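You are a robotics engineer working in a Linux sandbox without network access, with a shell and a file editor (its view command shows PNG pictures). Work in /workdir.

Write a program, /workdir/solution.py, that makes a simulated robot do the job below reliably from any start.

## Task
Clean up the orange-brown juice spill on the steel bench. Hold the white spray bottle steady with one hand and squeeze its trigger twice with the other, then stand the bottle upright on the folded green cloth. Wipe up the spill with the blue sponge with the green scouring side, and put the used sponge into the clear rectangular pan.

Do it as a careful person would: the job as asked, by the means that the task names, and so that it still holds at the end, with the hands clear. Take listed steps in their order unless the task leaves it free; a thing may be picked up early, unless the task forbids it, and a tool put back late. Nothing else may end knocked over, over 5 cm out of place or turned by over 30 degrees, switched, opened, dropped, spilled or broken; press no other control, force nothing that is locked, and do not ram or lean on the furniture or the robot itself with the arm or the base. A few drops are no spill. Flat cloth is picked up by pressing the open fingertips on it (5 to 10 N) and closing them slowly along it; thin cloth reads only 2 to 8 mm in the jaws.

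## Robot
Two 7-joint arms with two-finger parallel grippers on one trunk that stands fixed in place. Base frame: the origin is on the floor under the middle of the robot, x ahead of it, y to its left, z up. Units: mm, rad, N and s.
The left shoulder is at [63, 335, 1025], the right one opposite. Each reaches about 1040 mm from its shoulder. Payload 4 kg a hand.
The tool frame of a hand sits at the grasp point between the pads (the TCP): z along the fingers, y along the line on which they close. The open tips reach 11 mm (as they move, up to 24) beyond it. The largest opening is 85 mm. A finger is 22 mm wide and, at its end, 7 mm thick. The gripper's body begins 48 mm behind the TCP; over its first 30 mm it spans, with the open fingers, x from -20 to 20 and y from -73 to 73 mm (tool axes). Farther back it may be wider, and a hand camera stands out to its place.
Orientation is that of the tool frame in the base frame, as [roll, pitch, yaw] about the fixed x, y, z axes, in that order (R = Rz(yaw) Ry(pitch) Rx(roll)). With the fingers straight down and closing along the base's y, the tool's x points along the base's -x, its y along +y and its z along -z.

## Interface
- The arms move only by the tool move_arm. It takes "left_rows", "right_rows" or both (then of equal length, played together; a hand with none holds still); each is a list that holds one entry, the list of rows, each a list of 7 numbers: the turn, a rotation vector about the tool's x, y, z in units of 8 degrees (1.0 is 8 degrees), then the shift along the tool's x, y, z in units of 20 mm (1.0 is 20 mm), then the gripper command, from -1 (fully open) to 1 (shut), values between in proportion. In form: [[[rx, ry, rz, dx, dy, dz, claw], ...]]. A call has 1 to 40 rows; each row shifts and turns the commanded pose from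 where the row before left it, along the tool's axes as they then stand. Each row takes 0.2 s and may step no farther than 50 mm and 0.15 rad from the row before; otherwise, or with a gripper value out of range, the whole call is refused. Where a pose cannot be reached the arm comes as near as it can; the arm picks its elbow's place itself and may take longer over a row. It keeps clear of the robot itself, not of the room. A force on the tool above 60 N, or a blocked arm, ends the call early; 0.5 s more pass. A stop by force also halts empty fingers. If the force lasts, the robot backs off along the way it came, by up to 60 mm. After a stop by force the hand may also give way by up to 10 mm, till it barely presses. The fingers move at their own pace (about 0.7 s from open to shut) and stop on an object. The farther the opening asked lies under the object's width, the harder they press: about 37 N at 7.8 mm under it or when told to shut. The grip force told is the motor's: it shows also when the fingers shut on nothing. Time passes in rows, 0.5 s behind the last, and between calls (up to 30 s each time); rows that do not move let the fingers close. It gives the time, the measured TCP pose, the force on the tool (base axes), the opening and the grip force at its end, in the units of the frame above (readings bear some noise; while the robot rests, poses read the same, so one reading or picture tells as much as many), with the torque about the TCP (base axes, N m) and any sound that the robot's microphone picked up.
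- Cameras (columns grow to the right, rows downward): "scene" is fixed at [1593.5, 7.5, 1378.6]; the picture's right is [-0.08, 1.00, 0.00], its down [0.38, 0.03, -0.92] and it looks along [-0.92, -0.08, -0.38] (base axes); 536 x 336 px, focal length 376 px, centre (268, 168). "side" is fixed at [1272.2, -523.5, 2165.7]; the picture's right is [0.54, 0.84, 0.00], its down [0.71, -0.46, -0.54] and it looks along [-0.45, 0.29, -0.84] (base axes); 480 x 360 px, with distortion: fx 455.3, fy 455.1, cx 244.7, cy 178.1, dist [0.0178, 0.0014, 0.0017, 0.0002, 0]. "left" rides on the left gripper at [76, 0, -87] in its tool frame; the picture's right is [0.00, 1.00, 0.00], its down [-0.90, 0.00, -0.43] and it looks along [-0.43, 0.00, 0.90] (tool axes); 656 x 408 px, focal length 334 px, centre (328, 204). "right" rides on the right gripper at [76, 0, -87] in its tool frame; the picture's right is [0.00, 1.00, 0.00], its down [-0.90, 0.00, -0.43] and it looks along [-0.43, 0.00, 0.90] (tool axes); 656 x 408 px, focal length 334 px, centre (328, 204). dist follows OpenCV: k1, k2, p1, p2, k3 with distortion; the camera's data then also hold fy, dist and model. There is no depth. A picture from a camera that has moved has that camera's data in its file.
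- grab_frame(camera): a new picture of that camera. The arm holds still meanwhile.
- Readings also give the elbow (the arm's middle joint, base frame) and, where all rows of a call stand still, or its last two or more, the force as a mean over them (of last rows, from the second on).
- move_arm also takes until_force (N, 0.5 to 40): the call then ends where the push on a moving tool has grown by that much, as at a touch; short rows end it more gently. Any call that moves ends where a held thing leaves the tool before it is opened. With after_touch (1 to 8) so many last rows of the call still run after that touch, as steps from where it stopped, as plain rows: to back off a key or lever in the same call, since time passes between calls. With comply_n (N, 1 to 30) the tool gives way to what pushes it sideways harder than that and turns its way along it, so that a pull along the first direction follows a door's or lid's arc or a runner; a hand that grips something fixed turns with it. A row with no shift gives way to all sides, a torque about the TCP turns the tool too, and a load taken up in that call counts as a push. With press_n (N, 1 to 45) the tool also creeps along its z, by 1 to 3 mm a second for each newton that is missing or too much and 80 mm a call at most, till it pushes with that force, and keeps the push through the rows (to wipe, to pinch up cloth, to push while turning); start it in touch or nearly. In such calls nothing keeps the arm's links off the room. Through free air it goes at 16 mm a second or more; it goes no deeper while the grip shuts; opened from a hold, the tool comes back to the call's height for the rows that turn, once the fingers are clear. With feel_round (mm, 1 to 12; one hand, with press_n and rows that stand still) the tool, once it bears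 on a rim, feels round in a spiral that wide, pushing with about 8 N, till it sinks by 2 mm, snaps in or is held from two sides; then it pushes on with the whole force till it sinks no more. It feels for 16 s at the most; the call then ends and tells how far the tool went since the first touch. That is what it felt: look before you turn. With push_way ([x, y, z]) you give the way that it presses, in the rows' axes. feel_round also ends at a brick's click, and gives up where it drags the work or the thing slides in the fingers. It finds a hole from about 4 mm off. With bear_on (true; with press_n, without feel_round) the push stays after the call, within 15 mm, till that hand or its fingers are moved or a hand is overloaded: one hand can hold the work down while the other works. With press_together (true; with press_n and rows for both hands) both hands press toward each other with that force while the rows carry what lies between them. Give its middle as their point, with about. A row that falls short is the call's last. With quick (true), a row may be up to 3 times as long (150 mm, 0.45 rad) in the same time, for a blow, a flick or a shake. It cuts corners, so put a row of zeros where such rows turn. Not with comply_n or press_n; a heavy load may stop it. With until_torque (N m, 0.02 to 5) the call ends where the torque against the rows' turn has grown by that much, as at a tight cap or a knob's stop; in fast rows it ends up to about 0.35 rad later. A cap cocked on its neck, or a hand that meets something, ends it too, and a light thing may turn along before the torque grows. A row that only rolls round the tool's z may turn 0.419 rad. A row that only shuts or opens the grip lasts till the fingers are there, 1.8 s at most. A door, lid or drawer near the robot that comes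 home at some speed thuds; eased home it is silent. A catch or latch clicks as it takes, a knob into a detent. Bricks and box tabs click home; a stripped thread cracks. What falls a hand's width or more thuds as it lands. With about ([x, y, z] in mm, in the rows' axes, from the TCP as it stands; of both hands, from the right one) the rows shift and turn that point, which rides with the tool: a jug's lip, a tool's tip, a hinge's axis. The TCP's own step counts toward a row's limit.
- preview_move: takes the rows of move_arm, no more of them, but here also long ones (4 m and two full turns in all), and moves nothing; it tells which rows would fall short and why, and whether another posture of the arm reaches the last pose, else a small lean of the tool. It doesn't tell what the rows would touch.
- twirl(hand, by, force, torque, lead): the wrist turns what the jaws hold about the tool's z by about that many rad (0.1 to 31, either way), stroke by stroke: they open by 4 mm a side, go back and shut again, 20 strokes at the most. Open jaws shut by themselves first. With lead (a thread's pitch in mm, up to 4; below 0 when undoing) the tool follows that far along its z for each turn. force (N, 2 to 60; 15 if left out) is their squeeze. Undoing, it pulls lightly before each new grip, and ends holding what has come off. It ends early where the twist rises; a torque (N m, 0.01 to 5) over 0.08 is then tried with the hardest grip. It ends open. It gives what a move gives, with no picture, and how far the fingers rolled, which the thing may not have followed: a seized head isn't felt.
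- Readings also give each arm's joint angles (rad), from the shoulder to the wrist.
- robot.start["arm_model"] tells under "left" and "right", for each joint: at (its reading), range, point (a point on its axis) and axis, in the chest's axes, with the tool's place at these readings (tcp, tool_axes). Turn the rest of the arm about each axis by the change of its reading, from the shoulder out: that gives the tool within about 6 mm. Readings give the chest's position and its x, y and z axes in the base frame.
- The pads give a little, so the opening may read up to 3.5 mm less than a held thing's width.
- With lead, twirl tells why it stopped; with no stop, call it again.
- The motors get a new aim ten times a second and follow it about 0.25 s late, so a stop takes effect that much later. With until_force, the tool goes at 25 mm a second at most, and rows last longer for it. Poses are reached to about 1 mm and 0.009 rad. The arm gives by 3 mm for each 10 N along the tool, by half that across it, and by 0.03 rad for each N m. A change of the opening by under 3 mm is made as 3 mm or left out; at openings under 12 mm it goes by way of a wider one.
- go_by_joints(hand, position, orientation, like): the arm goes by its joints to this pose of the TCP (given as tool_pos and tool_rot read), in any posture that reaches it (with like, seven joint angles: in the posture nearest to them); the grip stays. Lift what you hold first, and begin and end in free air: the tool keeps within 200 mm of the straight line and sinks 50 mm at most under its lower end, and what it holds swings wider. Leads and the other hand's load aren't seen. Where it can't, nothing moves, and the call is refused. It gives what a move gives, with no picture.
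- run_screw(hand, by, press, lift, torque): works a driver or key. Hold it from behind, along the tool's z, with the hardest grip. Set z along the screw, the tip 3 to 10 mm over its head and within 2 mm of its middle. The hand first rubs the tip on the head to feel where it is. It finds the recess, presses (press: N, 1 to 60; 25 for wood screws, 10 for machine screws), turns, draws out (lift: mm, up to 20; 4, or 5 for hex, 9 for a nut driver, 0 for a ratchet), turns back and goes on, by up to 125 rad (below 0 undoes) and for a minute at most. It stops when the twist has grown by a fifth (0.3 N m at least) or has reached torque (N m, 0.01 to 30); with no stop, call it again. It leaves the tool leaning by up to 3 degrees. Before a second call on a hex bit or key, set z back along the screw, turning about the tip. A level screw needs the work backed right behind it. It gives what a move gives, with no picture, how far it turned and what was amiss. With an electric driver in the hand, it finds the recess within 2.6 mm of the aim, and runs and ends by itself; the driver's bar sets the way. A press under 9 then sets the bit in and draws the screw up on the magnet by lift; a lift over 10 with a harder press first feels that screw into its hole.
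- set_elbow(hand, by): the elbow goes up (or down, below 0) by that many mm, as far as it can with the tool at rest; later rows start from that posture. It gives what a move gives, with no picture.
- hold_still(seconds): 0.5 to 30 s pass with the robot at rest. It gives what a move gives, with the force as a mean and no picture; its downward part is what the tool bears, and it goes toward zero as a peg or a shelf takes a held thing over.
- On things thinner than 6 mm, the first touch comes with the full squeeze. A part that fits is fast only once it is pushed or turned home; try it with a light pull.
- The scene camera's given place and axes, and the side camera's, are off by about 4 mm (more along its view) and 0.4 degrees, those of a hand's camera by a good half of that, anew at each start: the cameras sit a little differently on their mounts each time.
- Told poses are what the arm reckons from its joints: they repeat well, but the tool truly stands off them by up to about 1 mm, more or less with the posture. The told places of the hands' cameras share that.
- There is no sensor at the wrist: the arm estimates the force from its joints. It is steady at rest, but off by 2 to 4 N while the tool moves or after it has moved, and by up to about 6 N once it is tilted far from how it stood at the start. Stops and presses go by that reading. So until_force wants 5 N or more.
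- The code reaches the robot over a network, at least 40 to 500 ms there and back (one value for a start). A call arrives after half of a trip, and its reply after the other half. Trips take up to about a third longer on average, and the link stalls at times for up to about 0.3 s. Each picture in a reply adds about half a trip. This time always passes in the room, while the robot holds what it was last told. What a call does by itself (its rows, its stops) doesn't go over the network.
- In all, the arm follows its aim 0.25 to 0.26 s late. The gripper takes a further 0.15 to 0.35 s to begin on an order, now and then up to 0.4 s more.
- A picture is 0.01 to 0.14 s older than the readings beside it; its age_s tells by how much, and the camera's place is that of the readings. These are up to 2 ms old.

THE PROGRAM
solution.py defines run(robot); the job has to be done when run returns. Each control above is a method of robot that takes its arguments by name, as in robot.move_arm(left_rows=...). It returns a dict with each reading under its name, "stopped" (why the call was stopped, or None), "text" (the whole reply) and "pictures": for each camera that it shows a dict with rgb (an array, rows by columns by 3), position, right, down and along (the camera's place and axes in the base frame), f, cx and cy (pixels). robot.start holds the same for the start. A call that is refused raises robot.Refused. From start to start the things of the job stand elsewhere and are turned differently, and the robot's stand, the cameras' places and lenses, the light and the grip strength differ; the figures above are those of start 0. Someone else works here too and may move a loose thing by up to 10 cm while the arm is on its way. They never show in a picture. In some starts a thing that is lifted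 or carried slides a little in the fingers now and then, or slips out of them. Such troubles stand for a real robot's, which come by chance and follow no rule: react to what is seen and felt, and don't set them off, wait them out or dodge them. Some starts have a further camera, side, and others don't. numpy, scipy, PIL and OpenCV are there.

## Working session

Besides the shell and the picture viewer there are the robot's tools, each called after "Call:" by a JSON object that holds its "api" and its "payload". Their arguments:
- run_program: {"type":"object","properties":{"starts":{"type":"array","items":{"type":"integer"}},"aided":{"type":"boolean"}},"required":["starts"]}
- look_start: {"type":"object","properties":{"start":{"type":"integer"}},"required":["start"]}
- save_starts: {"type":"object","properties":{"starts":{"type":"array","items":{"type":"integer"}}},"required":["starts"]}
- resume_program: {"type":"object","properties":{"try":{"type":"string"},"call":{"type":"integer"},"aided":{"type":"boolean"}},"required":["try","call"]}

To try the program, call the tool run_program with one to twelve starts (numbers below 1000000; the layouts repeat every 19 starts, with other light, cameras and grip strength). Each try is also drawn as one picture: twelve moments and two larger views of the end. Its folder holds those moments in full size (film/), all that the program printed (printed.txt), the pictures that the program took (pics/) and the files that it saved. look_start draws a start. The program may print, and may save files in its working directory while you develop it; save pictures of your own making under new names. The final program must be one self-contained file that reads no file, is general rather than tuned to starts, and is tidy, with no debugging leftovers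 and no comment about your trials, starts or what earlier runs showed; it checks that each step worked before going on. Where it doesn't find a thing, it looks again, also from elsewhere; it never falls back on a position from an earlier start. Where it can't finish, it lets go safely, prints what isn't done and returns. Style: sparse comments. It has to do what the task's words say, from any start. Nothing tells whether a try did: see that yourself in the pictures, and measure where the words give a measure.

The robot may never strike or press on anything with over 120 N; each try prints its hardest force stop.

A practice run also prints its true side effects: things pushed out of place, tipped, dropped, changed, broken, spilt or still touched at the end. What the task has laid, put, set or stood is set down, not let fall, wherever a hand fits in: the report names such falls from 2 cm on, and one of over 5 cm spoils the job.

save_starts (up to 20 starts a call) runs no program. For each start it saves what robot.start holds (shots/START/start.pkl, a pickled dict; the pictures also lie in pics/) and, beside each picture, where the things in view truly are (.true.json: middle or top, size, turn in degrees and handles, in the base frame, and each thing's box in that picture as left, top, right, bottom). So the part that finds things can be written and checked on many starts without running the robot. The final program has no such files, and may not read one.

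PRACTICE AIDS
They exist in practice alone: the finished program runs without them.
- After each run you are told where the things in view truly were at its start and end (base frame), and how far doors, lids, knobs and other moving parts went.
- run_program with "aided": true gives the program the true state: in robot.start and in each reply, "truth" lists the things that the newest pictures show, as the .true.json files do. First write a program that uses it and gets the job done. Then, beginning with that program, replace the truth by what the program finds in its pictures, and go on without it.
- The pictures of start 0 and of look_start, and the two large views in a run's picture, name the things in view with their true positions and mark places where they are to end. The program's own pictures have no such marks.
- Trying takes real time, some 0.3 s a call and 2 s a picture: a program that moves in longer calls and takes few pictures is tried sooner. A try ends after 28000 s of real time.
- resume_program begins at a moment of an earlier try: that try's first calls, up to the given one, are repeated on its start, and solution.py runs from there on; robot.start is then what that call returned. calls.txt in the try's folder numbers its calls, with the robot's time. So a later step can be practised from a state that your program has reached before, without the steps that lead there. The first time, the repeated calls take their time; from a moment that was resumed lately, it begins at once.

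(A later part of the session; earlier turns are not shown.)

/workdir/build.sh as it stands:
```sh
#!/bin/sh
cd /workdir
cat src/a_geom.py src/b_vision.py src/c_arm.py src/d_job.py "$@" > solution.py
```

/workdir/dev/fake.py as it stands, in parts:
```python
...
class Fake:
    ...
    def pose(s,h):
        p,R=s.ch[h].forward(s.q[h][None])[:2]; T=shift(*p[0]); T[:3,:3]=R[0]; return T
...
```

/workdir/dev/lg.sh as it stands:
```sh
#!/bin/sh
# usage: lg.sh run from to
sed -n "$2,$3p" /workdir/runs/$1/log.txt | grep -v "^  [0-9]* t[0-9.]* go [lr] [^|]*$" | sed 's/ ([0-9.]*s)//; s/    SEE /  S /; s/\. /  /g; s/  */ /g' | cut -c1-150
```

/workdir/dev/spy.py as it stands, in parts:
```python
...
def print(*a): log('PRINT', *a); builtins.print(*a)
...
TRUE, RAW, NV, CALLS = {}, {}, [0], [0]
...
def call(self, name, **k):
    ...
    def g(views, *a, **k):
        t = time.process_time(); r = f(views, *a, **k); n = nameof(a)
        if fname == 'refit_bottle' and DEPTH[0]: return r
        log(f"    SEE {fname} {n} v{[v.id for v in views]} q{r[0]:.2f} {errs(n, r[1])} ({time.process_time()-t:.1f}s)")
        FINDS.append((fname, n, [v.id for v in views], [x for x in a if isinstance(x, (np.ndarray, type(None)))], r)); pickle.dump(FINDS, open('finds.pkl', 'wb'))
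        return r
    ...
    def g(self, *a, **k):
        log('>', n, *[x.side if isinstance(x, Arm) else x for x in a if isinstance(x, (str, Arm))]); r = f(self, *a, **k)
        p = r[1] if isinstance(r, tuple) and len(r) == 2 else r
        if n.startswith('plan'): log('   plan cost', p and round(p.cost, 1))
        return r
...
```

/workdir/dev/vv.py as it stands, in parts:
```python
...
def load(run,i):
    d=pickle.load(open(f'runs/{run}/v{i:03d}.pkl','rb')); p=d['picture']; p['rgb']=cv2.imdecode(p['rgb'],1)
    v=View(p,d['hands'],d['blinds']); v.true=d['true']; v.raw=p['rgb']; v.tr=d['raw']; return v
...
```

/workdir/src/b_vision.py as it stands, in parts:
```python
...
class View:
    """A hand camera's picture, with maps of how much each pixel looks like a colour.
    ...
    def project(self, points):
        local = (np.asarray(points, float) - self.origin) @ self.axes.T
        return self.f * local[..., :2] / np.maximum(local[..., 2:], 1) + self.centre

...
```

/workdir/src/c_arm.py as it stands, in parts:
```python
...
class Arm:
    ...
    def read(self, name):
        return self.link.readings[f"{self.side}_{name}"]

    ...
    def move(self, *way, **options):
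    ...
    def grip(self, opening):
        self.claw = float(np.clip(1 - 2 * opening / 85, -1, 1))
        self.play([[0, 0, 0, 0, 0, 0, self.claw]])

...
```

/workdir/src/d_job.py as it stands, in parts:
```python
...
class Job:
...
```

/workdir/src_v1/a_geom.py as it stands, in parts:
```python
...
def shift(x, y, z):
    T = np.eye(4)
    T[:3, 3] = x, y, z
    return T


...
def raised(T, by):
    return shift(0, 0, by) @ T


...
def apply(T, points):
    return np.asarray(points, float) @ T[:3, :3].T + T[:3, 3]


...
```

Call:
{"api": "run_program", "payload": {"starts": [0,2,3,4,5,6,7,8,9,10], "aided": true}}

```text
start 0: the program ran to its end; ended at 195 s after 94 calls; force stops 0; side effects: none; picture: runs/017_start0/film.png
truly, at the start (base frame, mm): spray bottle middle [619.0, 17.0, 935.0], turned 74.0 degrees; spray bottle trigger middle [609.0, -18.0, 1025.0], turned to -0.0 degrees (shut 0.0, open 20.0); folded cleaning cloth middle [713.0, 416.0, 810.0], turned -141.0 degrees; sponge middle [662.0, 171.0, 816.0]; returns pan middle [672.0, -497.0, 850.0], turned -33.0 degrees
truly, at the end (base frame, mm): spray bottle middle [717.0, 414.0, 955.0], turned 134.0 degrees; spray bottle trigger middle [742.0, 387.0, 1045.0], turned to -0.0 degrees (shut 0.0, open 20.0); folded cleaning cloth middle [713.0, 416.0, 810.0], turned -141.0 degrees; sponge middle [671.0, -495.0, 820.0]; returns pan middle [672.0, -497.0, 850.0], turned -33.0 degrees
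truly, parts that move: spray bottle trigger turns from 0 (shut) to 20 (open) degrees: -0 at the start, -0 to 20 on the way, -0 at the end; thermometer button slides from 0 (shut) to 3 (open) mm: -0 at the start, -0 to -0 on the way, -0 at the end; sealer switch turns from -22 (shut) to 22 (open) degrees: -22 at the start, -22 to -22 on the way, -22 at the end; printer switch turns from -22 (shut) to 22 (open) degrees: -22 at the start, -22 to -22 on the way, -22 at the end; deli scale tare button slides from 0 (shut) to 2 (open) mm: -0 at the start, -0 to -0 on the way, -0 at the end; print button slides from 0 (shut) to 3 (open) mm: -0 at the start, -0 to -0 on the way, -0 at the end
The job is done.

start 2: the program ran to its end; ended at 285 s after 137 calls; force stops 0; side effects: none; picture: runs/017_start2/film.png
truly, at the start (base frame, mm): spray bottle middle [650.0, -54.0, 935.0], turned -115.0 degrees; spray bottle trigger middle [666.0, -21.0, 1025.0], turned to -0.0 degrees (shut 0.0, open 20.0); folded cleaning cloth middle [680.0, 477.0, 810.0], turned 105.0 degrees; sponge middle [834.0, -35.0, 816.0]; returns pan middle [763.0, -458.0, 850.0], turned -180.0 degrees
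truly, at the end (base frame, mm): spray bottle middle [683.0, 482.0, 955.0], turned 151.0 degrees; spray bottle trigger middle [715.0, 464.0, 1045.0], turned to -0.0 degrees (shut 0.0, open 20.0); folded cleaning cloth middle [680.0, 477.0, 810.0], turned 105.0 degrees; sponge middle [765.0, -464.0, 820.0]; returns pan middle [763.0, -458.0, 850.0], turned -180.0 degrees
truly, parts that move: spray bottle trigger turns from 0 (shut) to 20 (open) degrees: -0 at the start, -0 to 20 on the way, -0 at the end; thermometer button slides from 0 (shut) to 3 (open) mm: -0 at the start, -0 to -0 on the way, -0 at the end; printer switch turns from -22 (shut) to 22 (open) degrees: -22 at the start, -22 to -22 on the way, -22 at the end; sealer switch turns from -22 (shut) to 22 (open) degrees: -22 at the start, -22 to -22 on the way, -22 at the end; deli scale tare button slides from 0 (shut) to 2 (open) mm: -0 at the start, -0 to -0 on the way, -0 at the end; print button slides from 0 (shut) to 3 (open) mm: -0 at the start, -0 to -0 on the way, -0 at the end; printer lid turns from 0 (shut) to 80 (open) degrees: -0 at the start, -0 to -0 on the way, -0 at the end
The job is done.

start 3: the program ran to its end; ended at 376 s after 161 calls; force stops 0; side effects: none; picture: runs/017_start3/film.png
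truly, at the start (base frame, mm): spray bottle middle [649.0, 229.0, 935.0], turned -174.0 degrees; spray bottle trigger middle [686.0, 233.0, 1025.0], turned to -0.0 degrees (shut 0.0, open 20.0); folded cleaning cloth middle [671.0, 434.0, 810.0], turned -165.0 degrees; sponge middle [704.0, 71.0, 816.0]; returns pan middle [749.0, -336.0, 850.0], turned -88.0 degrees
truly, at the end (base frame, mm): spray bottle middle [673.0, 426.0, 955.0], turned 133.0 degrees; spray bottle trigger middle [698.0, 399.0, 1045.0], turned to -0.0 degrees (shut 0.0, open 20.0); folded cleaning cloth middle [671.0, 434.0, 810.0], turned -165.0 degrees; sponge middle [751.0, -356.0, 851.0]; returns pan middle [748.0, -336.0, 850.0], turned -88.0 degrees
truly, parts that move: spray bottle trigger turns from 0 (shut) to 20 (open) degrees: -0 at the start, -0 to 20 on the way, -0 at the end; thermometer button slides from 0 (shut) to 3 (open) mm: -0 at the start, -0 to -0 on the way, -0 at the end; sealer switch turns from -22 (shut) to 22 (open) degrees: -22 at the start, -22 to -22 on the way, -22 at the end; printer switch turns from -22 (shut) to 22 (open) degrees: -22 at the start, -22 to -22 on the way, -22 at the end; print button slides from 0 (shut) to 3 (open) mm: -0 at the start, -0 to -0 on the way, -0 at the end; deli scale tare button slides from 0 (shut) to 2 (open) mm: -0 at the start, -0 to -0 on the way, -0 at the end
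Taking it again: the bottle has slid in the hand.
Trouble: the right hand did not arrive: stopped in row 4 (right hand): the held thing left the tool; the commanded pose is now the measured one.
Trouble: the sponge is out of reach.
Trouble: the sponge is out of reach.
Not done: putting the sponge into the pan.

start 4: the program ran to its end; ended at 420 s after 207 calls; force stops 0; side effects: none; picture: runs/017_start4/film.png
truly, at the start (base frame, mm): spray bottle middle [628.0, -21.0, 935.0], turned -60.0 degrees; spray bottle trigger middle [609.0, 11.0, 1025.0], turned to -0.0 degrees (shut 0.0, open 20.0); folded cleaning cloth middle [693.0, 552.0, 810.0], turned 119.0 degrees; sponge middle [794.0, 29.0, 816.0]; returns pan middle [702.0, -556.0, 850.0], turned -165.0 degrees
truly, at the end (base frame, mm): spray bottle middle [692.0, 553.0, 955.0], turned 149.0 degrees; spray bottle trigger middle [724.0, 534.0, 1045.0], turned to -0.0 degrees (shut 0.0, open 20.0); folded cleaning cloth middle [693.0, 552.0, 810.0], turned 119.0 degrees; sponge middle [710.0, -554.0, 820.0]; returns pan middle [702.0, -556.0, 850.0], turned -165.0 degrees
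truly, parts that move: spray bottle trigger turns from 0 (shut) to 20 (open) degrees: -0 at the start, -0 to 20 on the way, -0 at the end; thermometer button slides from 0 (shut) to 3 (open) mm: -0 at the start, -0 to -0 on the way, -0 at the end; sealer switch turns from -22 (shut) to 22 (open) degrees: -22 at the start, -22 to -22 on the way, -22 at the end; printer switch turns from -22 (shut) to 22 (open) degrees: -22 at the start, -22 to -22 on the way, -22 at the end; print button slides from 0 (shut) to 3 (open) mm: -0 at the start, -0 to -0 on the way, -0 at the end; shopping basket right handle turns from 90 (shut) to -12 (open) degrees: 90 at the start, 90 to 90 on the way, 90 at the end; printer lid turns from 0 (shut) to 80 (open) degrees: -0 at the start, -0 to -0 on the way, -0 at the end; deli scale tare button slides from 0 (shut) to 2 (open) mm: -0 at the start, -0 to -0 on the way, -0 at the end
Trouble: the bottle is not where it was.
Trouble: the bottle is not where it was.
Not done: .

start 5: the program ran to its end; ended at 309 s after 154 calls; force stops 0; side effects: none; picture: runs/017_start5/film.png
truly, at the start (base frame, mm): spray bottle middle [732.0, 436.0, 935.0], turned -52.0 degrees; spray bottle trigger middle [709.0, 465.0, 1025.0], turned to -0.0 degrees (shut 0.0, open 20.0); folded cleaning cloth middle [687.0, 639.0, 810.0], turned 80.0 degrees; sponge middle [654.0, 169.0, 816.0]; returns pan middle [685.0, -480.0, 850.0], turned 36.0 degrees
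truly, at the end (base frame, mm): spray bottle middle [688.0, 638.0, 955.0], turned 149.0 degrees; spray bottle trigger middle [720.0, 619.0, 1045.0], turned to -0.0 degrees (shut 0.0, open 20.0); folded cleaning cloth middle [687.0, 639.0, 810.0], turned 80.0 degrees; sponge middle [687.0, -483.0, 820.0]; returns pan middle [685.0, -480.0, 850.0], turned 36.0 degrees
truly, parts that move: spray bottle trigger turns from 0 (shut) to 20 (open) degrees: -0 at the start, -0 to 20 on the way, -0 at the end; sealer switch turns from -22 (shut) to 22 (open) degrees: -22 at the start, -22 to -22 on the way, -22 at the end; thermometer button slides from 0 (shut) to 3 (open) mm: -0 at the start, -0 to -0 on the way, -0 at the end; printer switch turns from -22 (shut) to 22 (open) degrees: -22 at the start, -22 to -22 on the way, -22 at the end; print button slides from 0 (shut) to 3 (open) mm: -0 at the start, -0 to -0 on the way, -0 at the end; deli scale tare button slides from 0 (shut) to 2 (open) mm: -0 at the start, -0 to -0 on the way, -0 at the end
The job is done.

start 6: the program ran to its end; ended at 302 s after 137 calls; force stops 0; side effects: none; picture: runs/017_start6/film.png
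truly, at the start (base frame, mm): spray bottle middle [656.0, 220.0, 935.0], turned -30.0 degrees; spray bottle trigger middle [624.0, 238.0, 1025.0], turned to -0.0 degrees (shut 0.0, open 20.0); folded cleaning cloth middle [725.0, 437.0, 810.0], turned 101.0 degrees; sponge middle [720.0, -81.0, 816.0]; returns pan middle [743.0, -568.0, 850.0], turned -72.0 degrees
truly, at the end (base frame, mm): spray bottle middle [725.0, 434.0, 955.0], turned 135.0 degrees; spray bottle trigger middle [750.0, 408.0, 1045.0], turned to -0.0 degrees (shut 0.0, open 20.0); folded cleaning cloth middle [725.0, 437.0, 810.0], turned 101.0 degrees; sponge middle [741.0, -564.0, 820.0]; returns pan middle [743.0, -568.0, 850.0], turned -72.0 degrees
truly, parts that move: spray bottle trigger turns from 0 (shut) to 20 (open) degrees: -0 at the start, -0 to 20 on the way, -0 at the end; thermometer button slides from 0 (shut) to 3 (open) mm: -0 at the start, -0 to -0 on the way, -0 at the end; sealer switch turns from -22 (shut) to 22 (open) degrees: -22 at the start, -22 to -22 on the way, -22 at the end; printer switch turns from -22 (shut) to 22 (open) degrees: -22 at the start, -22 to -22 on the way, -22 at the end; print button slides from 0 (shut) to 3 (open) mm: -0 at the start, -0 to -0 on the way, -0 at the end; deli scale tare button slides from 0 (shut) to 2 (open) mm: -0 at the start, -0 to -0 on the way, -0 at the end
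The job is done.

start 7: the program ran to its end; ended at 223 s after 114 calls; force stops 0; side effects: none; picture: runs/017_start7/film.png
truly, at the start (base frame, mm): spray bottle middle [669.0, 151.0, 935.0], turned 74.0 degrees; spray bottle trigger middle [660.0, 116.0, 1025.0], turned to -0.0 degrees (shut 0.0, open 20.0); folded cleaning cloth middle [723.0, 428.0, 810.0], turned -139.0 degrees; sponge middle [788.0, -56.0, 816.0]; returns pan middle [694.0, -447.0, 850.0], turned 177.0 degrees
truly, at the end (base frame, mm): spray bottle middle [726.0, 423.0, 955.0], turned 133.0 degrees; spray bottle trigger middle [751.0, 396.0, 1045.0], turned to -0.0 degrees (shut 0.0, open 20.0); folded cleaning cloth middle [723.0, 428.0, 810.0], turned -139.0 degrees; sponge middle [693.0, -450.0, 820.0]; returns pan middle [694.0, -447.0, 850.0], turned 177.0 degrees
truly, parts that move: spray bottle trigger turns from 0 (shut) to 20 (open) degrees: -0 at the start, -0 to 20 on the way, -0 at the end; thermometer button slides from 0 (shut) to 3 (open) mm: -0 at the start, -0 to -0 on the way, -0 at the end; sealer switch turns from -22 (shut) to 22 (open) degrees: -22 at the start, -22 to -22 on the way, -22 at the end; printer switch turns from -22 (shut) to 22 (open) degrees: -22 at the start, -22 to -22 on the way, -22 at the end; print button slides from 0 (shut) to 3 (open) mm: -0 at the start, -0 to -0 on the way, -0 at the end; deli scale tare button slides from 0 (shut) to 2 (open) mm: -0 at the start, -0 to -0 on the way, -0 at the end
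The job is done.

start 8: the program ran to its end; ended at 344 s after 143 calls; force stops 0; side effects: none; picture: runs/017_start8/film.png
truly, at the start (base frame, mm): spray bottle middle [586.0, 164.0, 935.0], turned 174.0 degrees; spray bottle trigger middle [622.0, 160.0, 1025.0], turned to -0.0 degrees (shut 0.0, open 20.0); folded cleaning cloth middle [684.0, 352.0, 810.0], turned 89.0 degrees; sponge middle [757.0, -74.0, 816.0]; returns pan middle [643.0, -420.0, 850.0], turned -72.0 degrees
truly, at the end (base frame, mm): spray bottle middle [685.0, 351.0, 955.0], turned 136.0 degrees; spray bottle trigger middle [711.0, 326.0, 1045.0], turned to -0.0 degrees (shut 0.0, open 20.0); folded cleaning cloth middle [684.0, 352.0, 810.0], turned 89.0 degrees; sponge middle [869.0, -206.0, 824.0]; returns pan middle [643.0, -420.0, 850.0], turned -72.0 degrees; tub lid middle [880.0, -660.0, 860.0], turned -80.0 degrees; grated parmesan tub middle [880.0, -660.0, 831.0], turned -80.0 degrees; tub lid middle [870.0, -800.0, 858.0], turned -90.0 degrees; tub lid middle [870.0, -530.0, 851.0], turned -90.0 degrees; mixed olive tub middle [870.0, -800.0, 830.0], turned -90.0 degrees; herb feta tub middle [870.0, -530.0, 826.0], turned -90.0 degrees; tub lid middle [875.0, -400.0, 885.0], turned -90.0 degrees; cream brie wedge middle [1004.0, -631.0, 817.0], turned 85.0 degrees; expired brined feta tub middle [875.0, -400.0, 843.0], turned -90.0 degrees; ink pad middle [1010.0, -795.0, 808.0], turned -90.0 degrees; dry salami pack middle [935.0, -950.0, 825.0], turned -15.0 degrees
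truly, parts that move: spray bottle trigger turns from 0 (shut) to 20 (open) degrees: -0 at the start, -0 to 20 on the way, -0 at the end; print button slides from 0 (shut) to 3 (open) mm: -0 at the start, -0 to -0 on the way, -0 at the end; printer switch turns from -22 (shut) to 22 (open) degrees: -22 at the start, -22 to -22 on the way, -22 at the end; thermometer button slides from 0 (shut) to 3 (open) mm: -0 at the start, -0 to -0 on the way, -0 at the end; deli scale tare button slides from 0 (shut) to 2 (open) mm: -0 at the start, -0 to -0 on the way, -0 at the end; sealer switch turns from -22 (shut) to 22 (open) degrees: -22 at the start, -22 to -22 on the way, -22 at the end; printer lid turns from 0 (shut) to 80 (open) degrees: -0 at the start, -0 to -0 on the way, -0 at the end
Trouble: the right hand did not arrive: stopped in row 8 (right hand): the held thing left the tool; the commanded pose is now the measured one.
Trouble: the right hand did not arrive: stopped in row 6 (right hand): the held thing left the tool; the commanded pose is now the measured one.
Trouble: the sponge is out of reach.
Not done: putting the sponge into the pan.

start 9: the program ran to its end; ended at 280 s after 137 calls; force stops 0; side effects: none; picture: runs/017_start9/film.png
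truly, at the start (base frame, mm): spray bottle middle [590.0, 172.0, 935.0], turned -159.0 degrees; spray bottle trigger middle [624.0, 185.0, 1025.0], turned to -0.0 degrees (shut 0.0, open 20.0); folded cleaning cloth middle [657.0, 541.0, 810.0], turned 53.0 degrees; sponge middle [621.0, -8.0, 816.0]; returns pan middle [650.0, -383.0, 850.0], turned -108.0 degrees
truly, at the end (base frame, mm): spray bottle middle [661.0, 543.0, 955.0], turned 150.0 degrees; spray bottle trigger middle [693.0, 525.0, 1045.0], turned to -0.0 degrees (shut 0.0, open 20.0); folded cleaning cloth middle [657.0, 541.0, 810.0], turned 53.0 degrees; sponge middle [726.0, -27.0, 832.0]; returns pan middle [650.0, -383.0, 850.0], turned -108.0 degrees
truly, parts that move: spray bottle trigger turns from 0 (shut) to 20 (open) degrees: -0 at the start, -0 to 20 on the way, -0 at the end; thermometer button slides from 0 (shut) to 3 (open) mm: -0 at the start, -0 to -0 on the way, -0 at the end; sealer switch turns from -22 (shut) to 22 (open) degrees: -22 at the start, -22 to -22 on the way, -22 at the end; printer switch turns from -22 (shut) to 22 (open) degrees: -22 at the start, -22 to -22 on the way, -22 at the end; print button slides from 0 (shut) to 3 (open) mm: -0 at the start, -0 to -0 on the way, -0 at the end; deli scale tare button slides from 0 (shut) to 2 (open) mm: -0 at the start, -0 to -0 on the way, -0 at the end
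Trouble: the sponge is not where it was.
Trouble: the sponge is out of reach.
Trouble: the sponge is out of reach.
Not done: putting the sponge into the pan.

start 10: the program ran to its end; ended at 309 s after 136 calls; force stops 0; side effects: sponge on the floor; picture: runs/017_start10/film.png
truly, at the start (base frame, mm): spray bottle middle [905.0, -2.0, 935.0], turned -113.0 degrees; spray bottle trigger middle [919.0, 32.0, 1025.0], turned to -0.0 degrees (shut 0.0, open 20.0); folded cleaning cloth middle [735.0, 324.0, 810.0], turned -89.0 degrees; sponge middle [709.0, 83.0, 816.0]; returns pan middle [731.0, -378.0, 850.0], turned 118.0 degrees
truly, at the end (base frame, mm): spray bottle middle [737.0, 323.0, 955.0], turned 135.0 degrees; spray bottle trigger middle [763.0, 298.0, 1045.0], turned to -0.0 degrees (shut 0.0, open 20.0); folded cleaning cloth middle [735.0, 324.0, 810.0], turned -89.0 degrees; sponge middle [952.0, -292.0, 16.0]; returns pan middle [731.0, -378.0, 850.0], turned 118.0 degrees
truly, parts that move: spray bottle trigger turns from 0 (shut) to 20 (open) degrees: -0 at the start, -0 to 20 on the way, -0 at the end; thermometer button slides from 0 (shut) to 3 (open) mm: -0 at the start, -0 to -0 on the way, -0 at the end; print button slides from 0 (shut) to 3 (open) mm: -0 at the start, -0 to -0 on the way, -0 at the end; printer switch turns from -22 (shut) to 22 (open) degrees: -22 at the start, -22 to -22 on the way, -22 at the end; deli scale tare button slides from 0 (shut) to 2 (open) mm: -0 at the start, -0 to -0 on the way, -0 at the end; printer lid turns from 0 (shut) to 80 (open) degrees: -0 at the start, -0 to -0 on the way, -0 at the end; sealer switch turns from -22 (shut) to 22 (open) degrees: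 -22 at the start, -22 to -22 on the way, -22 at the end
Trouble: the sponge is not where it was.
Trouble: the sponge is out of reach.
Not done: putting the sponge into the pan.
```

```bash
cd /workdir && for s in 10 9; do n=$(grep -n "> wipe" runs/017_start$s/log.txt | head -1 | cut -d: -f1); echo "=== $s"; sh dev/lg.sh 017_start$s $((n-10)) $((n+34)); done
```

```text
=== 10
 78 t179.8 mo1 r [ 470 -379 1200] F[-2 -3 -2] w85.1 g0.1 
 S find_sponge sponge v[23, 24] q0.80 at [710 82 800.] 147 err 1.4 0.2
 83 t195.2 mo6 r [710 81 884] F[-1 -2 -1] w85.1 g0.1 
 S find_sponge sponge v[25, 26] q0.77 at [710 81 800.] 147 err 2.2 0.2
 86 t197.8 mo4 r [709 81 834] F[-2 -2 -1] w85.1 g0.1 
 87 t199.6 mo1 r [709 82 838] F[-2 -2 2] w44.5 g5.9 | sponge [711 82 817] 
 88 t200.9 mo3 r [710 81 880] F[-1 -2 -2] w43.9 g4.8 | sponge [712 81 855] 
 89 t201.8 mo1 r [709 81 884] F[-2 -2 -1] w43.9 g4.4 | sponge [711 81 859] 
> wipe
 90 t205.1 mo12 r [ 775 -161 884] F[-1 -1 -1] w43.9 g4.0 | sponge [ 778 -161 858] 
> set_down right
 91 t208.8 mo14 r [ 775 -159 840] F[-1 -2 2] w44.5 g5.2 | sponge [ 777 -159 817] row 14 (right hand): TOUCH
 92 t217.0 mo37 r [ 796 -173 832] F[ 2 -2 6] w45.2 g6.5 | sponge [ 800 -174 815] 
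 93 t218.3 mo3 r [ 794 -172 875] F[-1 -2 -1] w44.5 g3.9 | sponge [ 796 -173 850] 
 94 t219.3 mo1 r [ 795 -173 881] F[-1 -2 0] w44.5 g4.3 | sponge [ 797 -173 855] 
 95 t222.1 mo10 r [ 696 -117 965] F[ 0 -2 -1] w44.5 g3.8 | sponge [ 698 -117 939] 
 S traces [27, 28] 0 seen 1.00
> stow_sponge
 98 t227.0 mo15 r [ 745 -377 1040] F[ 0 -1 0] w44.5 g3.5 | sponge [ 738 -375 1015] 
 S find_pan pan v[29, 30] q0.38 at [ 732 -378 800.] 118 err 1.0 0.5
 101 t229.8 mo4 r [ 743 -380 972] F[ 0 -1 0] w44.5 g4.0 | sponge [ 737 -378 947] 
> set_down right
 102 t237.2 mo33 r [ 742 -380 845] F[-2 -2 4] w44.8 g5.9 | sponge [ 737 -378 824] 
> let_go right
 103 t239.0 mo1 r [ 743 -380 844] F[ 0 -2 -1] w64.8 g0.3 | sponge [ 738 -378 821] 
 104 t240.6 mo4 r [ 742 -380 887] F[ 0 -1 -1] w64.8 g0.3 | sponge [ 739 -379 863] 
 105 t242.5 mo1 r [ 742 -381 887] F[-1 -1 0] w34.0 g4.9 | sponge [ 741 -381 853] 
 106 t244.5 mo6 r [ 744 -380 972] F[ 0 -2 0] w34.0 g4.6 | sponge [ 743 -380 937] 
 107 t247.4 mo10 r [ 540 -427 1220] F[-1 -2 -1] w34.0 g4.9 | sponge [ 556 -423 1189] 
 108 t248.3 mo1 r [ 540 -431 1220] F[-2 -2 -2] w34.0 g4.6 | sponge [ 555 -427 1189] 
 S find_pan pan v[31, 32] q0.28 at [ 908 -520 800.] 92 err 226.9 -26.5
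 S find_sponge sponge v[33, 34] q0.42 at [ 728.8 -477 800 ] 156 err 180.8 -38.2
> plan_wiping
 plan cost None
> plan_fetching
 plan cost 1.5
> take right sponge
 115 t257.4 mo1 r [ 540 -431 1220] F[-2 -2 -2] w85.1 g0.1 | sponge [ 938 -363 53] heard: thud 
 116 t261.8 go r [ 702 -465 968] F[-1 -2 0] w85.1 g0.2 | sponge [ 952 -292 16] 
 S find_sponge sponge v[35, 36] q0.06 at [ 604.8 -464 800 ] 88 err 387.5 19.4
PRINT Trouble: the sponge is not where it was.
=== 9
> take right sponge
 85 t182.5 mo1 r [ 470 -379 1200] F[ 1 -1 2] w85.1 g0.0 
 S find_sponge sponge v[23, 24] q0.74 at [621 -8 800.] 116 err 0.0 -1.1
 89 t189.6 mo6 r [622 -8 884] F[0 0 0] w85.1 g0.1 
 S find_sponge sponge v[25, 26] q0.73 at [621 -8 800.] 114 err 0.0 -2.6
 92 t191.8 mo4 r [621 -8 834] F[ 0 -1 1] w85.1 g0.2 
 93 t193.3 mo1 r [622 -8 837] F[ 0 -1 3] w45.6 g6.0 
 94 t194.5 mo3 r [620 -8 882] F[ 1 0 -1] w44.8 g4.7 | sponge [620 -7 856] 
 95 t195.3 mo1 r [621 -7 885] F[ 0 -1 -1] w44.8 g4.5 | sponge [621 -6 859] 
> wipe
 96 t199.2 mo16 r [ 675 -186 884] F[0 0 0] w44.8 g4.3 | sponge [ 675 -185 858] 
> set_down right
 97 t202.5 mo14 r [ 673 -184 840] F[ 1 -1 3] w45.2 g6.0 | sponge [ 674 -184 817] row 14 (right hand): TOUCH
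 98 t210.3 mo36 r [ 691 -169 832] F[2 1 7] w45.6 g7.1 | sponge [ 692 -167 815] 
 99 t211.5 mo3 r [ 689 -170 877] F[ 2 -1 -2] w44.8 g4.8 | sponge [ 690 -170 852] 
 100 t212.3 mo1 r [ 691 -169 881] F[ 0 -2 -2] w44.8 g4.6 | sponge [ 692 -169 856] 
 101 t214.9 mo10 r [ 612 -248 964] F[2 0 0] w44.8 g3.8 | sponge [ 613 -248 938] 
 S traces [27, 28] 0 seen 1.00
> stow_sponge
 104 t217.9 mo9 r [ 657 -380 1036] F[1 0 0] w44.8 g4.8 | sponge [ 653 -382 1010] 
 S find_pan pan v[29, 30] q0.40 at [ 651 -383 800.] 72 err 1.0 0.0
 107 t220.2 mo4 r [ 657 -381 965] F[0 0 1] w44.8 g4.2 | sponge [ 653 -382 940] 
> set_down right
 108 t227.5 mo33 r [ 656 -381 844] F[ 0 -1 2] w45.2 g6.1 | sponge [ 654 -382 821] row 33 (right hand): TOUCH
> let_go right
 109 t228.7 mo1 r [ 656 -381 842] F[ 0 -1 0] w65.4 g0.0 
 110 t230.1 mo4 r [ 656 -380 889] F[ 1 0 -2] w65.4 g0.1 | sponge [ 655 -381 865] 
 111 t232.1 mo1 r [ 656 -380 888] F[ 1 1 -1] w35.0 g5.1 | sponge [ 656 -380 854] 
 112 t233.8 mo6 r [ 657 -381 966] F[ 1 -1 -1] w35.0 g5.5 | sponge [ 657 -380 932] 
 113 t236.2 mo9 r [ 469 -382 1200] F[ 2 -1 0] w35.0 g5.3 | sponge [ 488 -382 1171] 
 S find_pan pan v[31, 32] q0.28 at [ 812 -503 800.] 96 err 201.6 24.0
 S find_sponge sponge v[33, 34] q0.39 at [ 684.6 -478 800 ] 174 err 218.7 -9.8
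PRINT Trouble: the sponge is not where it was.
> free_hands
> survey
 121 t251.1 mo1 l [ 650 280 1200] F[-1 0 0] w0.0 g29.2 
 122 t253.0 mo6 r [ 651 -280 1200] F[ 0 -1 -1] w35.0 g5.3 | sponge [ 660 -279 1167] 
 123 t254.5 mo1 r [ 650 -280 1199] F[1 0 0] w0.0 g29.0 | sponge [ 773 -220 872] heard: thud row 1 (right hand): the held thing left the tool
 124 t254.5 gr l [ 650 280 1200] F[-1 -1 0] w0.0 g29.3 | sponge [ 762 -154 870] 
 125 t254.5 gr r [ 650 -280 1199] F[1 0 0] w0.0 g29.0 | sponge [739 -38 838] 
 126 t258.3 mo12 l [ 470 380 1200] F[ 1 -4 1] w0.0 g28.6 | sponge [726 -27 832] 
```

```bash
cd /workdir && for s in 3 8; do n=$(grep -n "> wipe" runs/017_start$s/log.txt | head -1 | cut -d: -f1); echo "=== $s"; sh dev/lg.sh 017_start$s $((n-5)) $((n+30)); done
```

```text
=== 3
 S find_sponge sponge v[31, 32] q0.81 at [703 72 800.] 158 err 1.4 0.6
 110 t243.5 mo4 r [703 72 833] F[1 0 0] w85.2 g0.0 
 111 t245.3 mo1 r [703 73 837] F[1 1 2] w45.6 g5.7 | sponge [706 72 816] 
 112 t246.8 mo3 r [703 72 880] F[ 0 1 -1] w45.6 g4.9 | sponge [706 71 856] 
 113 t247.8 mo1 r [704 72 883] F[ 0 1 -1] w45.6 g4.2 | sponge [707 71 860] 
> wipe
 114 t250.7 mo10 r [ 712 -116 884] F[0 2 0] w45.6 g4.6 | sponge [ 716 -117 861] 
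> set_down right
 115 t254.7 mo14 r [ 716 -117 837] F[0 1 2] w45.6 g5.6 | sponge [ 719 -117 816] row 14 (right hand): TOUCH
 116 t262.7 mo36 r [ 735 -116 831] F[4 2 6] w45.3 g6.6 | sponge [ 741 -116 816] 
 117 t264.1 mo3 r [ 733 -117 876] F[0 2 0] w44.3 g4.7 | sponge [ 737 -117 852] 
 118 t265.1 mo1 r [ 735 -116 882] F[ 2 0 -1] w44.3 g4.7 | sponge [ 739 -116 858] 
 119 t267.6 mo9 r [ 628 -118 964] F[0 1 0] w44.3 g4.3 | sponge [ 632 -118 940] 
 S traces [33, 34] 0 seen 1.00
> stow_sponge
 122 t272.5 mo14 r [ 754 -329 1038] F[1 2 1] w44.3 g4.8 | sponge [ 752 -330 1013] 
 S find_pan pan v[35, 36] q0.30 at [ 746 -337 800.] 92 err 3.2 -0.5
 125 t275.7 mo4 r [ 753 -332 968] F[0 1 1] w44.3 g5.0 | sponge [ 752 -334 944] 
> set_down right
 126 t283.4 mo33 r [ 752 -334 843] F[0 1 3] w45.0 g5.8 | sponge [ 751 -334 822] row 33 (right hand): TOUCH
> let_go right
 127 t284.9 mo1 r [ 752 -332 841] F[1 2 0] w64.8 g0.0 | sponge [ 748 -335 820] 
 128 t286.4 mo4 r [ 752 -332 887] F[1 2 0] w64.8 g0.1 | sponge [ 754 -330 854] 
 129 t288.7 mo1 r [ 752 -332 887] F[0 2 0] w34.7 g3.0 | sponge [ 757 -328 847] 
 130 t290.8 mo6 r [ 752 -331 969] F[ 0 2 -1] w34.7 g3.2 | sponge [ 757 -327 929] 
 131 t292.3 mo11 r [ 668 -346 1038] F[2 2 0] w34.1 g0.1 | sponge [ 739 -354 860] row 4 (right hand): the held thing left the tool
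PRINT Trouble: the right hand did not arrive: stopped in row 4 (right hand): the held thing left the tool; the commanded pose is now the measured one.
> free_hands
 132 t293.9 mo1 r [ 668 -346 1038] F[1 2 0] w85.2 g0.1 | sponge [ 751 -356 851] 
 133 t296.7 mo10 r [ 619 -370 1204] F[2 0 0] w85.2 g0.1 
> survey
 137 t311.0 mo1 l [ 650 280 1200] F[ 0 -2 0] w0.0 g18.7 
 138 t313.0 mo6 r [ 650 -280 1200] F[2 1 0] w85.2 g0.1 
=== 8
 S find_sponge sponge v[25, 26] q0.69 at [757 -77 800.] 76 err 3.0 -0.6
 96 t228.8 mo4 r [757 -78 833] F[ 0 2 -1] w85.2 g0.0 
 97 t231.0 mo1 r [757 -78 837] F[1 2 2] w45.6 g6.2 | sponge [759 -73 816] 
 98 t232.5 mo3 r [757 -78 880] F[ 0 1 -1] w45.2 g4.6 | sponge [758 -72 856] 
 99 t233.5 mo1 r [757 -78 883] F[ 2 2 -1] w45.2 g5.3 | sponge [759 -72 859] 
> wipe
 100 t239.6 mo26 r [ 672 -213 884] F[-1 0 0] w45.2 g4.8 | sponge [ 677 -216 860] 
> set_down right
 101 t243.3 mo14 r [ 672 -213 838] F[0 0 1] w45.6 g5.3 | sponge [ 677 -217 817] row 14 (right hand): TOUCH
 102 t251.3 mo36 r [ 694 -225 831] F[ 3 -1 6] w46.0 g7.3 | sponge [ 700 -229 816] 
 103 t252.8 mo3 r [ 692 -225 877] F[0 0 0] w45.2 g5.3 | sponge [ 697 -228 853] 
 104 t253.8 mo1 r [ 694 -225 880] F[0 0 3] w45.2 g4.7 | sponge [ 699 -228 856] 
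 105 t256.6 mo10 r [ 593 -169 964] F[ 0 0 -1] w45.2 g4.7 | sponge [ 598 -173 941] 
 S traces [27, 28] 0 seen 1.00
> stow_sponge
 108 t261.7 mo15 r [ 649 -425 1038] F[ 0 1 -1] w45.2 g4.5 | sponge [ 648 -425 1013] 
 S find_pan pan v[29, 30] q0.38 at [ 642 -421 800.] 108 err 1.4 0.0
 111 t264.8 mo4 r [ 650 -425 968] F[2 1 0] w45.2 g4.9 | sponge [ 649 -426 944] 
> set_down right
 112 t272.4 mo33 r [ 652 -424 844] F[0 0 2] w45.6 g5.7 | sponge [ 652 -425 823] row 33 (right hand): TOUCH
> let_go right
 113 t274.0 mo1 r [ 652 -424 844] F[1 0 1] w65.6 g0.1 | sponge [ 648 -424 820] 
 114 t275.6 mo4 r [ 652 -424 889] F[0 1 0] w65.6 g0.1 | sponge [ 650 -424 856] 
 115 t278.0 mo1 r [ 652 -424 888] F[ 1 1 -1] w35.2 g2.4 | sponge [ 652 -432 847] 
 116 t280.0 mo6 r [ 650 -424 968] F[ 1 0 -1] w35.2 g1.9 | sponge [ 653 -431 925] 
 117 t282.5 mo9 r [ 500 -388 1163] F[-1 0 -1] w34.8 g0.0 | sponge [ 507 -400 1123] row 8 (right hand): the held thing left the tool
PRINT Trouble: the right hand did not arrive: stopped in row 8 (right hand): the held thing left the tool; the commanded pose is now the measured one.
> free_hands
> survey
 118 t287.2 go l [ 777 457 1334] F[ 3 -1 1] w85.2 g0.1 | sponge [ 510 -398 1120] 
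 121 t296.9 mo1 l [ 650 280 1200] F[ 1 -1 0] w0.0 g26.7 
 122 t299.7 mo6 r [ 650 -281 1202] F[ 0 0 -1] w34.8 g0.0 | sponge [ 669 -236 1157] 
 123 t302.3 mo1 r [ 650 -280 1201] F[0 0 0] w0.0 g26.8 | sponge [ 669 -253 1155] 
 126 t306.9 mo12 l [ 470 381 1199] F[ 4 -2 -1] w0.0 g26.6 
```

```bash
cd /workdir && cat > dev/exp2.py <<'E'

def run(robot):
    job = Job(robot); R = job.right; R.claw = 1 - 2 * 44 / 85
    def snap(tag):
        r = job.link.call('grab_frame', camera='right'); cv2.imwrite(f'x_{tag}.png', np.asarray(r['pictures']['right']['rgb'])[:, :, ::-1])
        t = RAW['sponge']; C = apply(np.linalg.inv(R.pose), t['corners'])
        builtins.print(tag, R.opening, R.read('grasp_force'), R.pose[:3, 3], t['centre'], 'corners in tool', C.round(0).tolist())
    snap('a')
    down = R.pose
    R.grip(65); snap('b')
    R.move(raised(down, 12), step=12); snap('c')
    R.move(raised(down, 45), step=12); snap('d')
    builtins.print(R.pose[:3,:3])
E
cat dev/spy.py dev/exp2.py > dev/tmp.py && ./build.sh dev/tmp.py; sed -n 124,128p runs/017_start3/calls.txt
```

```text
124 275.7 s move_arm
125 283.4 s move_arm
126 284.9 s move_arm
127 286.4 s move_arm
128 288.7 s move_arm
```

Call:
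{"api": "resume_program", "payload": {"try": "017_start3", "call": 126, "aided": true}}

```text
start 3: the program ran to its end; ended at 286 s after 7 calls; force stops 0; side effects: sponge is still touched; picture: runs/018_start3/film.png
truly, at the start (base frame, mm): spray bottle middle [649.0, 229.0, 935.0], turned -174.0 degrees; spray bottle trigger middle [686.0, 233.0, 1025.0], turned to -0.0 degrees (shut 0.0, open 20.0); folded cleaning cloth middle [671.0, 434.0, 810.0], turned -165.0 degrees; sponge middle [704.0, 71.0, 816.0]; returns pan middle [749.0, -336.0, 850.0], turned -88.0 degrees
truly, at the end (base frame, mm): spray bottle middle [673.0, 425.0, 955.0], turned 133.0 degrees; spray bottle trigger middle [698.0, 398.0, 1045.0], turned to -0.0 degrees (shut 0.0, open 20.0); folded cleaning cloth middle [671.0, 434.0, 810.0], turned -165.0 degrees; sponge middle [749.0, -335.0, 859.0]; returns pan middle [747.0, -336.0, 850.0], turned -88.0 degrees; tub lid middle [925.0, -300.0, 885.0], turned -90.0 degrees; expired brined feta tub middle [925.0, -300.0, 843.0], turned -90.0 degrees; tub lid middle [920.0, -430.0, 851.0], turned -90.0 degrees; herb feta tub middle [920.0, -430.0, 826.0], turned -90.0 degrees; tub lid middle [930.0, -560.0, 860.0], turned -80.0 degrees; grated parmesan tub middle [930.0, -560.0, 831.0], turned -80.0 degrees; deli scale tare button middle [1071.0, -310.0, 864.0], slid to -0.0 (shut 0.0, open 2.0); cream brie wedge middle [1054.0, -531.0, 817.0], turned 85.0 degrees; probe thermometer middle [935.0, -36.0, 809.0], turned -90.0 degrees; tub lid middle [920.0, -700.0, 858.0], turned -90.0 degrees; mixed olive tub middle [920.0, -700.0, 830.0], turned -90.0 degrees
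truly, parts that move: spray bottle trigger turns from 0 (shut) to 20 (open) degrees: -0 at the start, -0 to 20 on the way, -0 at the end; thermometer button slides from 0 (shut) to 3 (open) mm: -0 at the start, -0 to -0 on the way, -0 at the end; printer switch turns from -22 (shut) to 22 (open) degrees: -22 at the start, -22 to -22 on the way, -22 at the end; print button slides from 0 (shut) to 3 (open) mm: -0 at the start, -0 to -0 on the way, -0 at the end; deli scale tare button slides from 0 (shut) to 2 (open) mm: -0 at the start, -0 to -0 on the way, -0 at the end
a 65.1 0.0 [ 751.6 -332.8  841.2] [748.0, -336.0, 820.0] corners in tool [[36.0, 30.0, 21.0], [26.0, -31.0, 45.0], [-58.0, -29.0, 16.0], [-49.0, 31.0, -8.0]]
b 65.7 0.1 [ 751.7 -332.9  841.5] [748.0, -336.0, 820.0] corners in tool [[36.0, 29.0, 22.0], [26.0, -31.0, 45.0], [-58.0, -29.0, 16.0], [-49.0, 31.0, -8.0]]
c 65.7 0.1 [ 751.3 -332.3  850.6] [748.0, -334.0, 825.0] corners in tool [[35.0, 29.0, 26.0], [28.0, -33.0, 46.0], [-58.0, -31.0, 21.0], [-51.0, 31.0, 1.0]]
d 65.7 0.0 [ 752.7 -332.5  886.2] [749.0, -335.0, 859.0] corners in tool [[34.0, 30.0, 27.0], [27.0, -32.0, 46.0], [-59.0, -30.0, 22.0], [-52.0, 32.0, 1.0]]
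[[ 0.7  0.6  0.3]
 [ 0.6 -0.8  0.2]
 [ 0.3  0.  -0.9]]
```

```bash
cd /workdir && python - <<'E'
import cv2,numpy as np
cv2.imwrite('dev/m1.png',np.hstack([cv2.resize(cv2.imread(f'runs/018_start3/x_{t}.png')[120:380,170:490],None,fx=2.4,fy=2.4,interpolation=cv2.INTER_CUBIC) for t in 'bd']))
E
```

```text
(no output)
```

View /workdir/dev/m1.png

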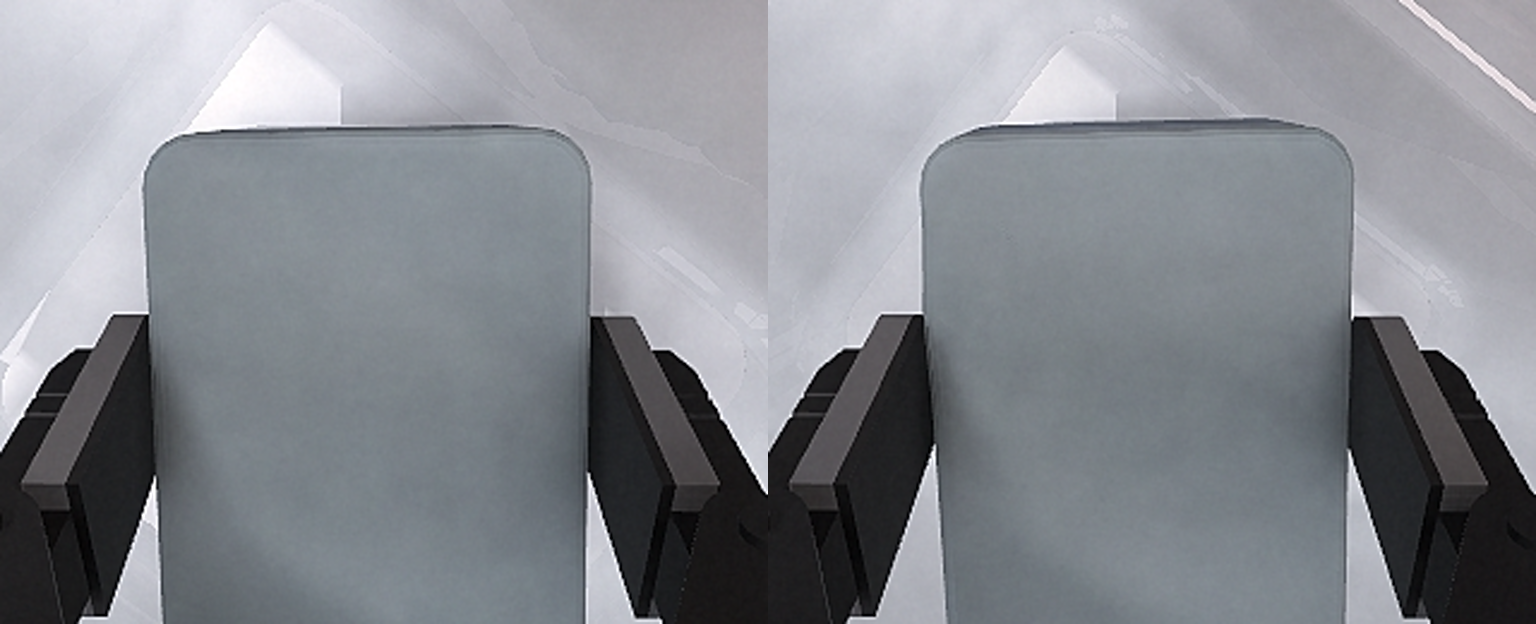

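```bash
cd /workdir && grep -B4 "PRINT Trouble" runs/017_start4/log.txt | cut -c1-150; grep -h "SEE" runs/017_start*/log.txt | grep -v NONE | python -c "
import sys,re,collections,numpy as np
D=collections.defaultdict(list)
for l in sys.stdin:
    m=re.search(r'SEE (\w+) \w+ v\[(.*?)\] q(\S+) .* err (\S+) (\S+)',l)
    if m: D[m[1],min(len(m[2].split(',')),3)].append((float(m[3]),float(m[4]),abs(float(m[5]))))
for k,v in sorted(D.items()):
    v=np.array(v); g=v[v[:,1]<20]; print(k,len(v),len(g),'q',np.percentile(g[:,0],[0,10,50]).round(2),'e',np.percentile(g[:,1],[50,90,100]).round(1),'a',np.percentile(g[:,2],[50,90,100]).round(1),'badq',v[v[:,1]>=20][:,0])
"; grep -h "SEE traces" runs/017*/log.txt | cut -c16-60 | tr '\n' ';'
```

```text
  57 t127.0 go l [ 566    7 1138] F[ 1 -1  1] w85.1 g0.0 
  58 t128.3 go l [ 572   -1 1052] F[ 3 -2  2] w85.1 g0.0 
    SEE refit_bottle bottle v[16, 17] q0.26 at [675.9  98.9 800. ] 36 err 6.5 -2.9 (0.1s)
    SEE find_bottle bottle v[16, 17] q0.24 at [680.9 102.4 800. ] 37 err 1.9 -2.0 (0.4s)
PRINT Trouble: the bottle is not where it was.
--
  79 t178.3 go l [ 582   -8 1202] F[1 0 0] w85.1 g0.2 
  80 t179.9 go l [ 563    5 1052] F[ 2 -3  0] w85.1 g0.1 
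    SEE refit_bottle bottle v[22, 23] q0.26 at [680. 103. 800.] 38 err 1.1 -1.5 (0.1s)
    SEE find_bottle bottle v[22, 23] q0.27 at [673.  98. 800.] 38 err 9.1 -1.0 (0.5s)
PRINT Trouble: the bottle is not where it was.
('find_bottle', 2) 30 26 q [0.24 0.32 0.46] e [4.2 8.5 9.4] a [  2.5   6.  174. ] badq [0.18 0.36 0.13 0.34]
('find_bottle', 3) 18 18 q [0.4  0.41 0.48] e [2.5 4.2 5.9] a [1.  2.7 4. ] badq []
('find_cloth', 1) 10 10 q [0.78 0.78 0.81] e [3.6 6.3 8.1] a [0.5 0.5 0.5] badq []
('find_cloth', 2) 10 10 q [0.64 0.68 0.72] e [2.5 4.3 5.8] a [1.  2.2 4. ] badq []
('find_cloth', 3) 18 18 q [0.6  0.66 0.74] e [2.9 7.8 8.1] a [1.  2.5 3.5] badq []
('find_pan', 2) 19 17 q [0.27 0.29 0.38] e [ 3.2  7.5 11. ] a [ 0.   1.5 87. ] badq [0.28 0.28]
('find_pan', 3) 18 18 q [0.44 0.44 0.48] e [ 2.9 10.  10.4] a [ 0.8 90.  90. ] badq []
('find_sponge', 2) 39 35 q [0.69 0.72 0.79] e [ 2.2  4.5 11.4] a [0.6 1.1 2.6] badq [0.42 0.06 0.74 0.39]
('find_sponge', 3) 24 15 q [0.33 0.34 0.72] e [3.2 9.5 9.5] a [0.6 1.4 1.6] badq [0.   0.03 0.48 0.55 0.31 0.56 0.41 0.42 0.41]
('refit_bottle', 1) 40 40 q [0.67 0.69 0.78] e [2.2 6.1 6.9] a [1.1 2.4 4.1] badq []
('refit_bottle', 2) 94 94 q [0.25 0.4  0.52] e [2.5 6.1 7.6] a [1.3 4.  8.8] badq []
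('refit_bottle', 3) 46 46 q [0.35 0.38 0.48] e [2.  3.7 5. ] a [0.8 2.  5.9] badq []
[21, 22] 0  seen 1.00;[27, 28] 0  seen 1.00;[33, 34] 0  seen 1.00;[33, 34] 0  seen 1.00;[51, 52] 0  seen 1.00;[39, 40] 0  seen 1.00;[33, 34] 0  seen 1.00;[27, 28] 0  seen 1.00;[27, 28] 0  seen 1.00;[27, 28] 0  seen 1.00;
```

```bash
cd /workdir && ls shots | tr '\n' ' '; cat > dev/t1.py <<'E'
exec(open('dev/vv.py').read())
ims=[]
for s,h in ((4,'left'),(4,'right'),(2,'left'),(7,'right')):
    S=pickle.load(open(f'shots/{s}/start.pkl','rb')); p=S['pictures'][h]; print(S[h+'_gripper_width'],p['f'],p['cx'],p['cy'],p['rgb'].shape)
    T=shift(*S[h+'_tool_pos']); T[:3,:3]=Rotation.from_euler('xyz',S[h+'_tool_rot']).as_matrix()
    print(apply(np.linalg.inv(T),p['position']))
    v=View(p,[],[]); im=cv2.resize(np.asarray(p['rgb'])[:,:,::-1],None,fx=3,fy=3,interpolation=cv2.INTER_CUBIC); im=np.uint8(255*(im/255.)**0.6)
    for sy in (1,-1):
        for pt in itertools.product((11,-11),(42.6,49.6),(11,-26)):
            u=(v.project(apply(T,np.array(pt)*(1,sy,1)))+0.5)*3; cv2.circle(im,tuple(int(x) for x in u),2,(0,0,255),-1)
    ims.append(im[720:1200,250:1718])
cv2.imwrite('dev/m1.png',np.vstack(ims[:3]))
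E
python dev/t1.py
```

```text
0 1 10 11 12 13 14 15 16 17 18 2 3 4 5 6 7 8 9 85.1 333.7 328.0 204.0 (408, 656, 3)
[ 76.   -0.3 -86.6]
85.1 333.7 328.0 204.0 (408, 656, 3)
[ 75.6  -0.  -87.8]
85.1 333.7 328.0 204.0 (408, 656, 3)
[ 76.5   0.2 -86.6]
85.3 333.7 328.0 204.0 (408, 656, 3)
[ 75.5  -0.2 -87.4]
```

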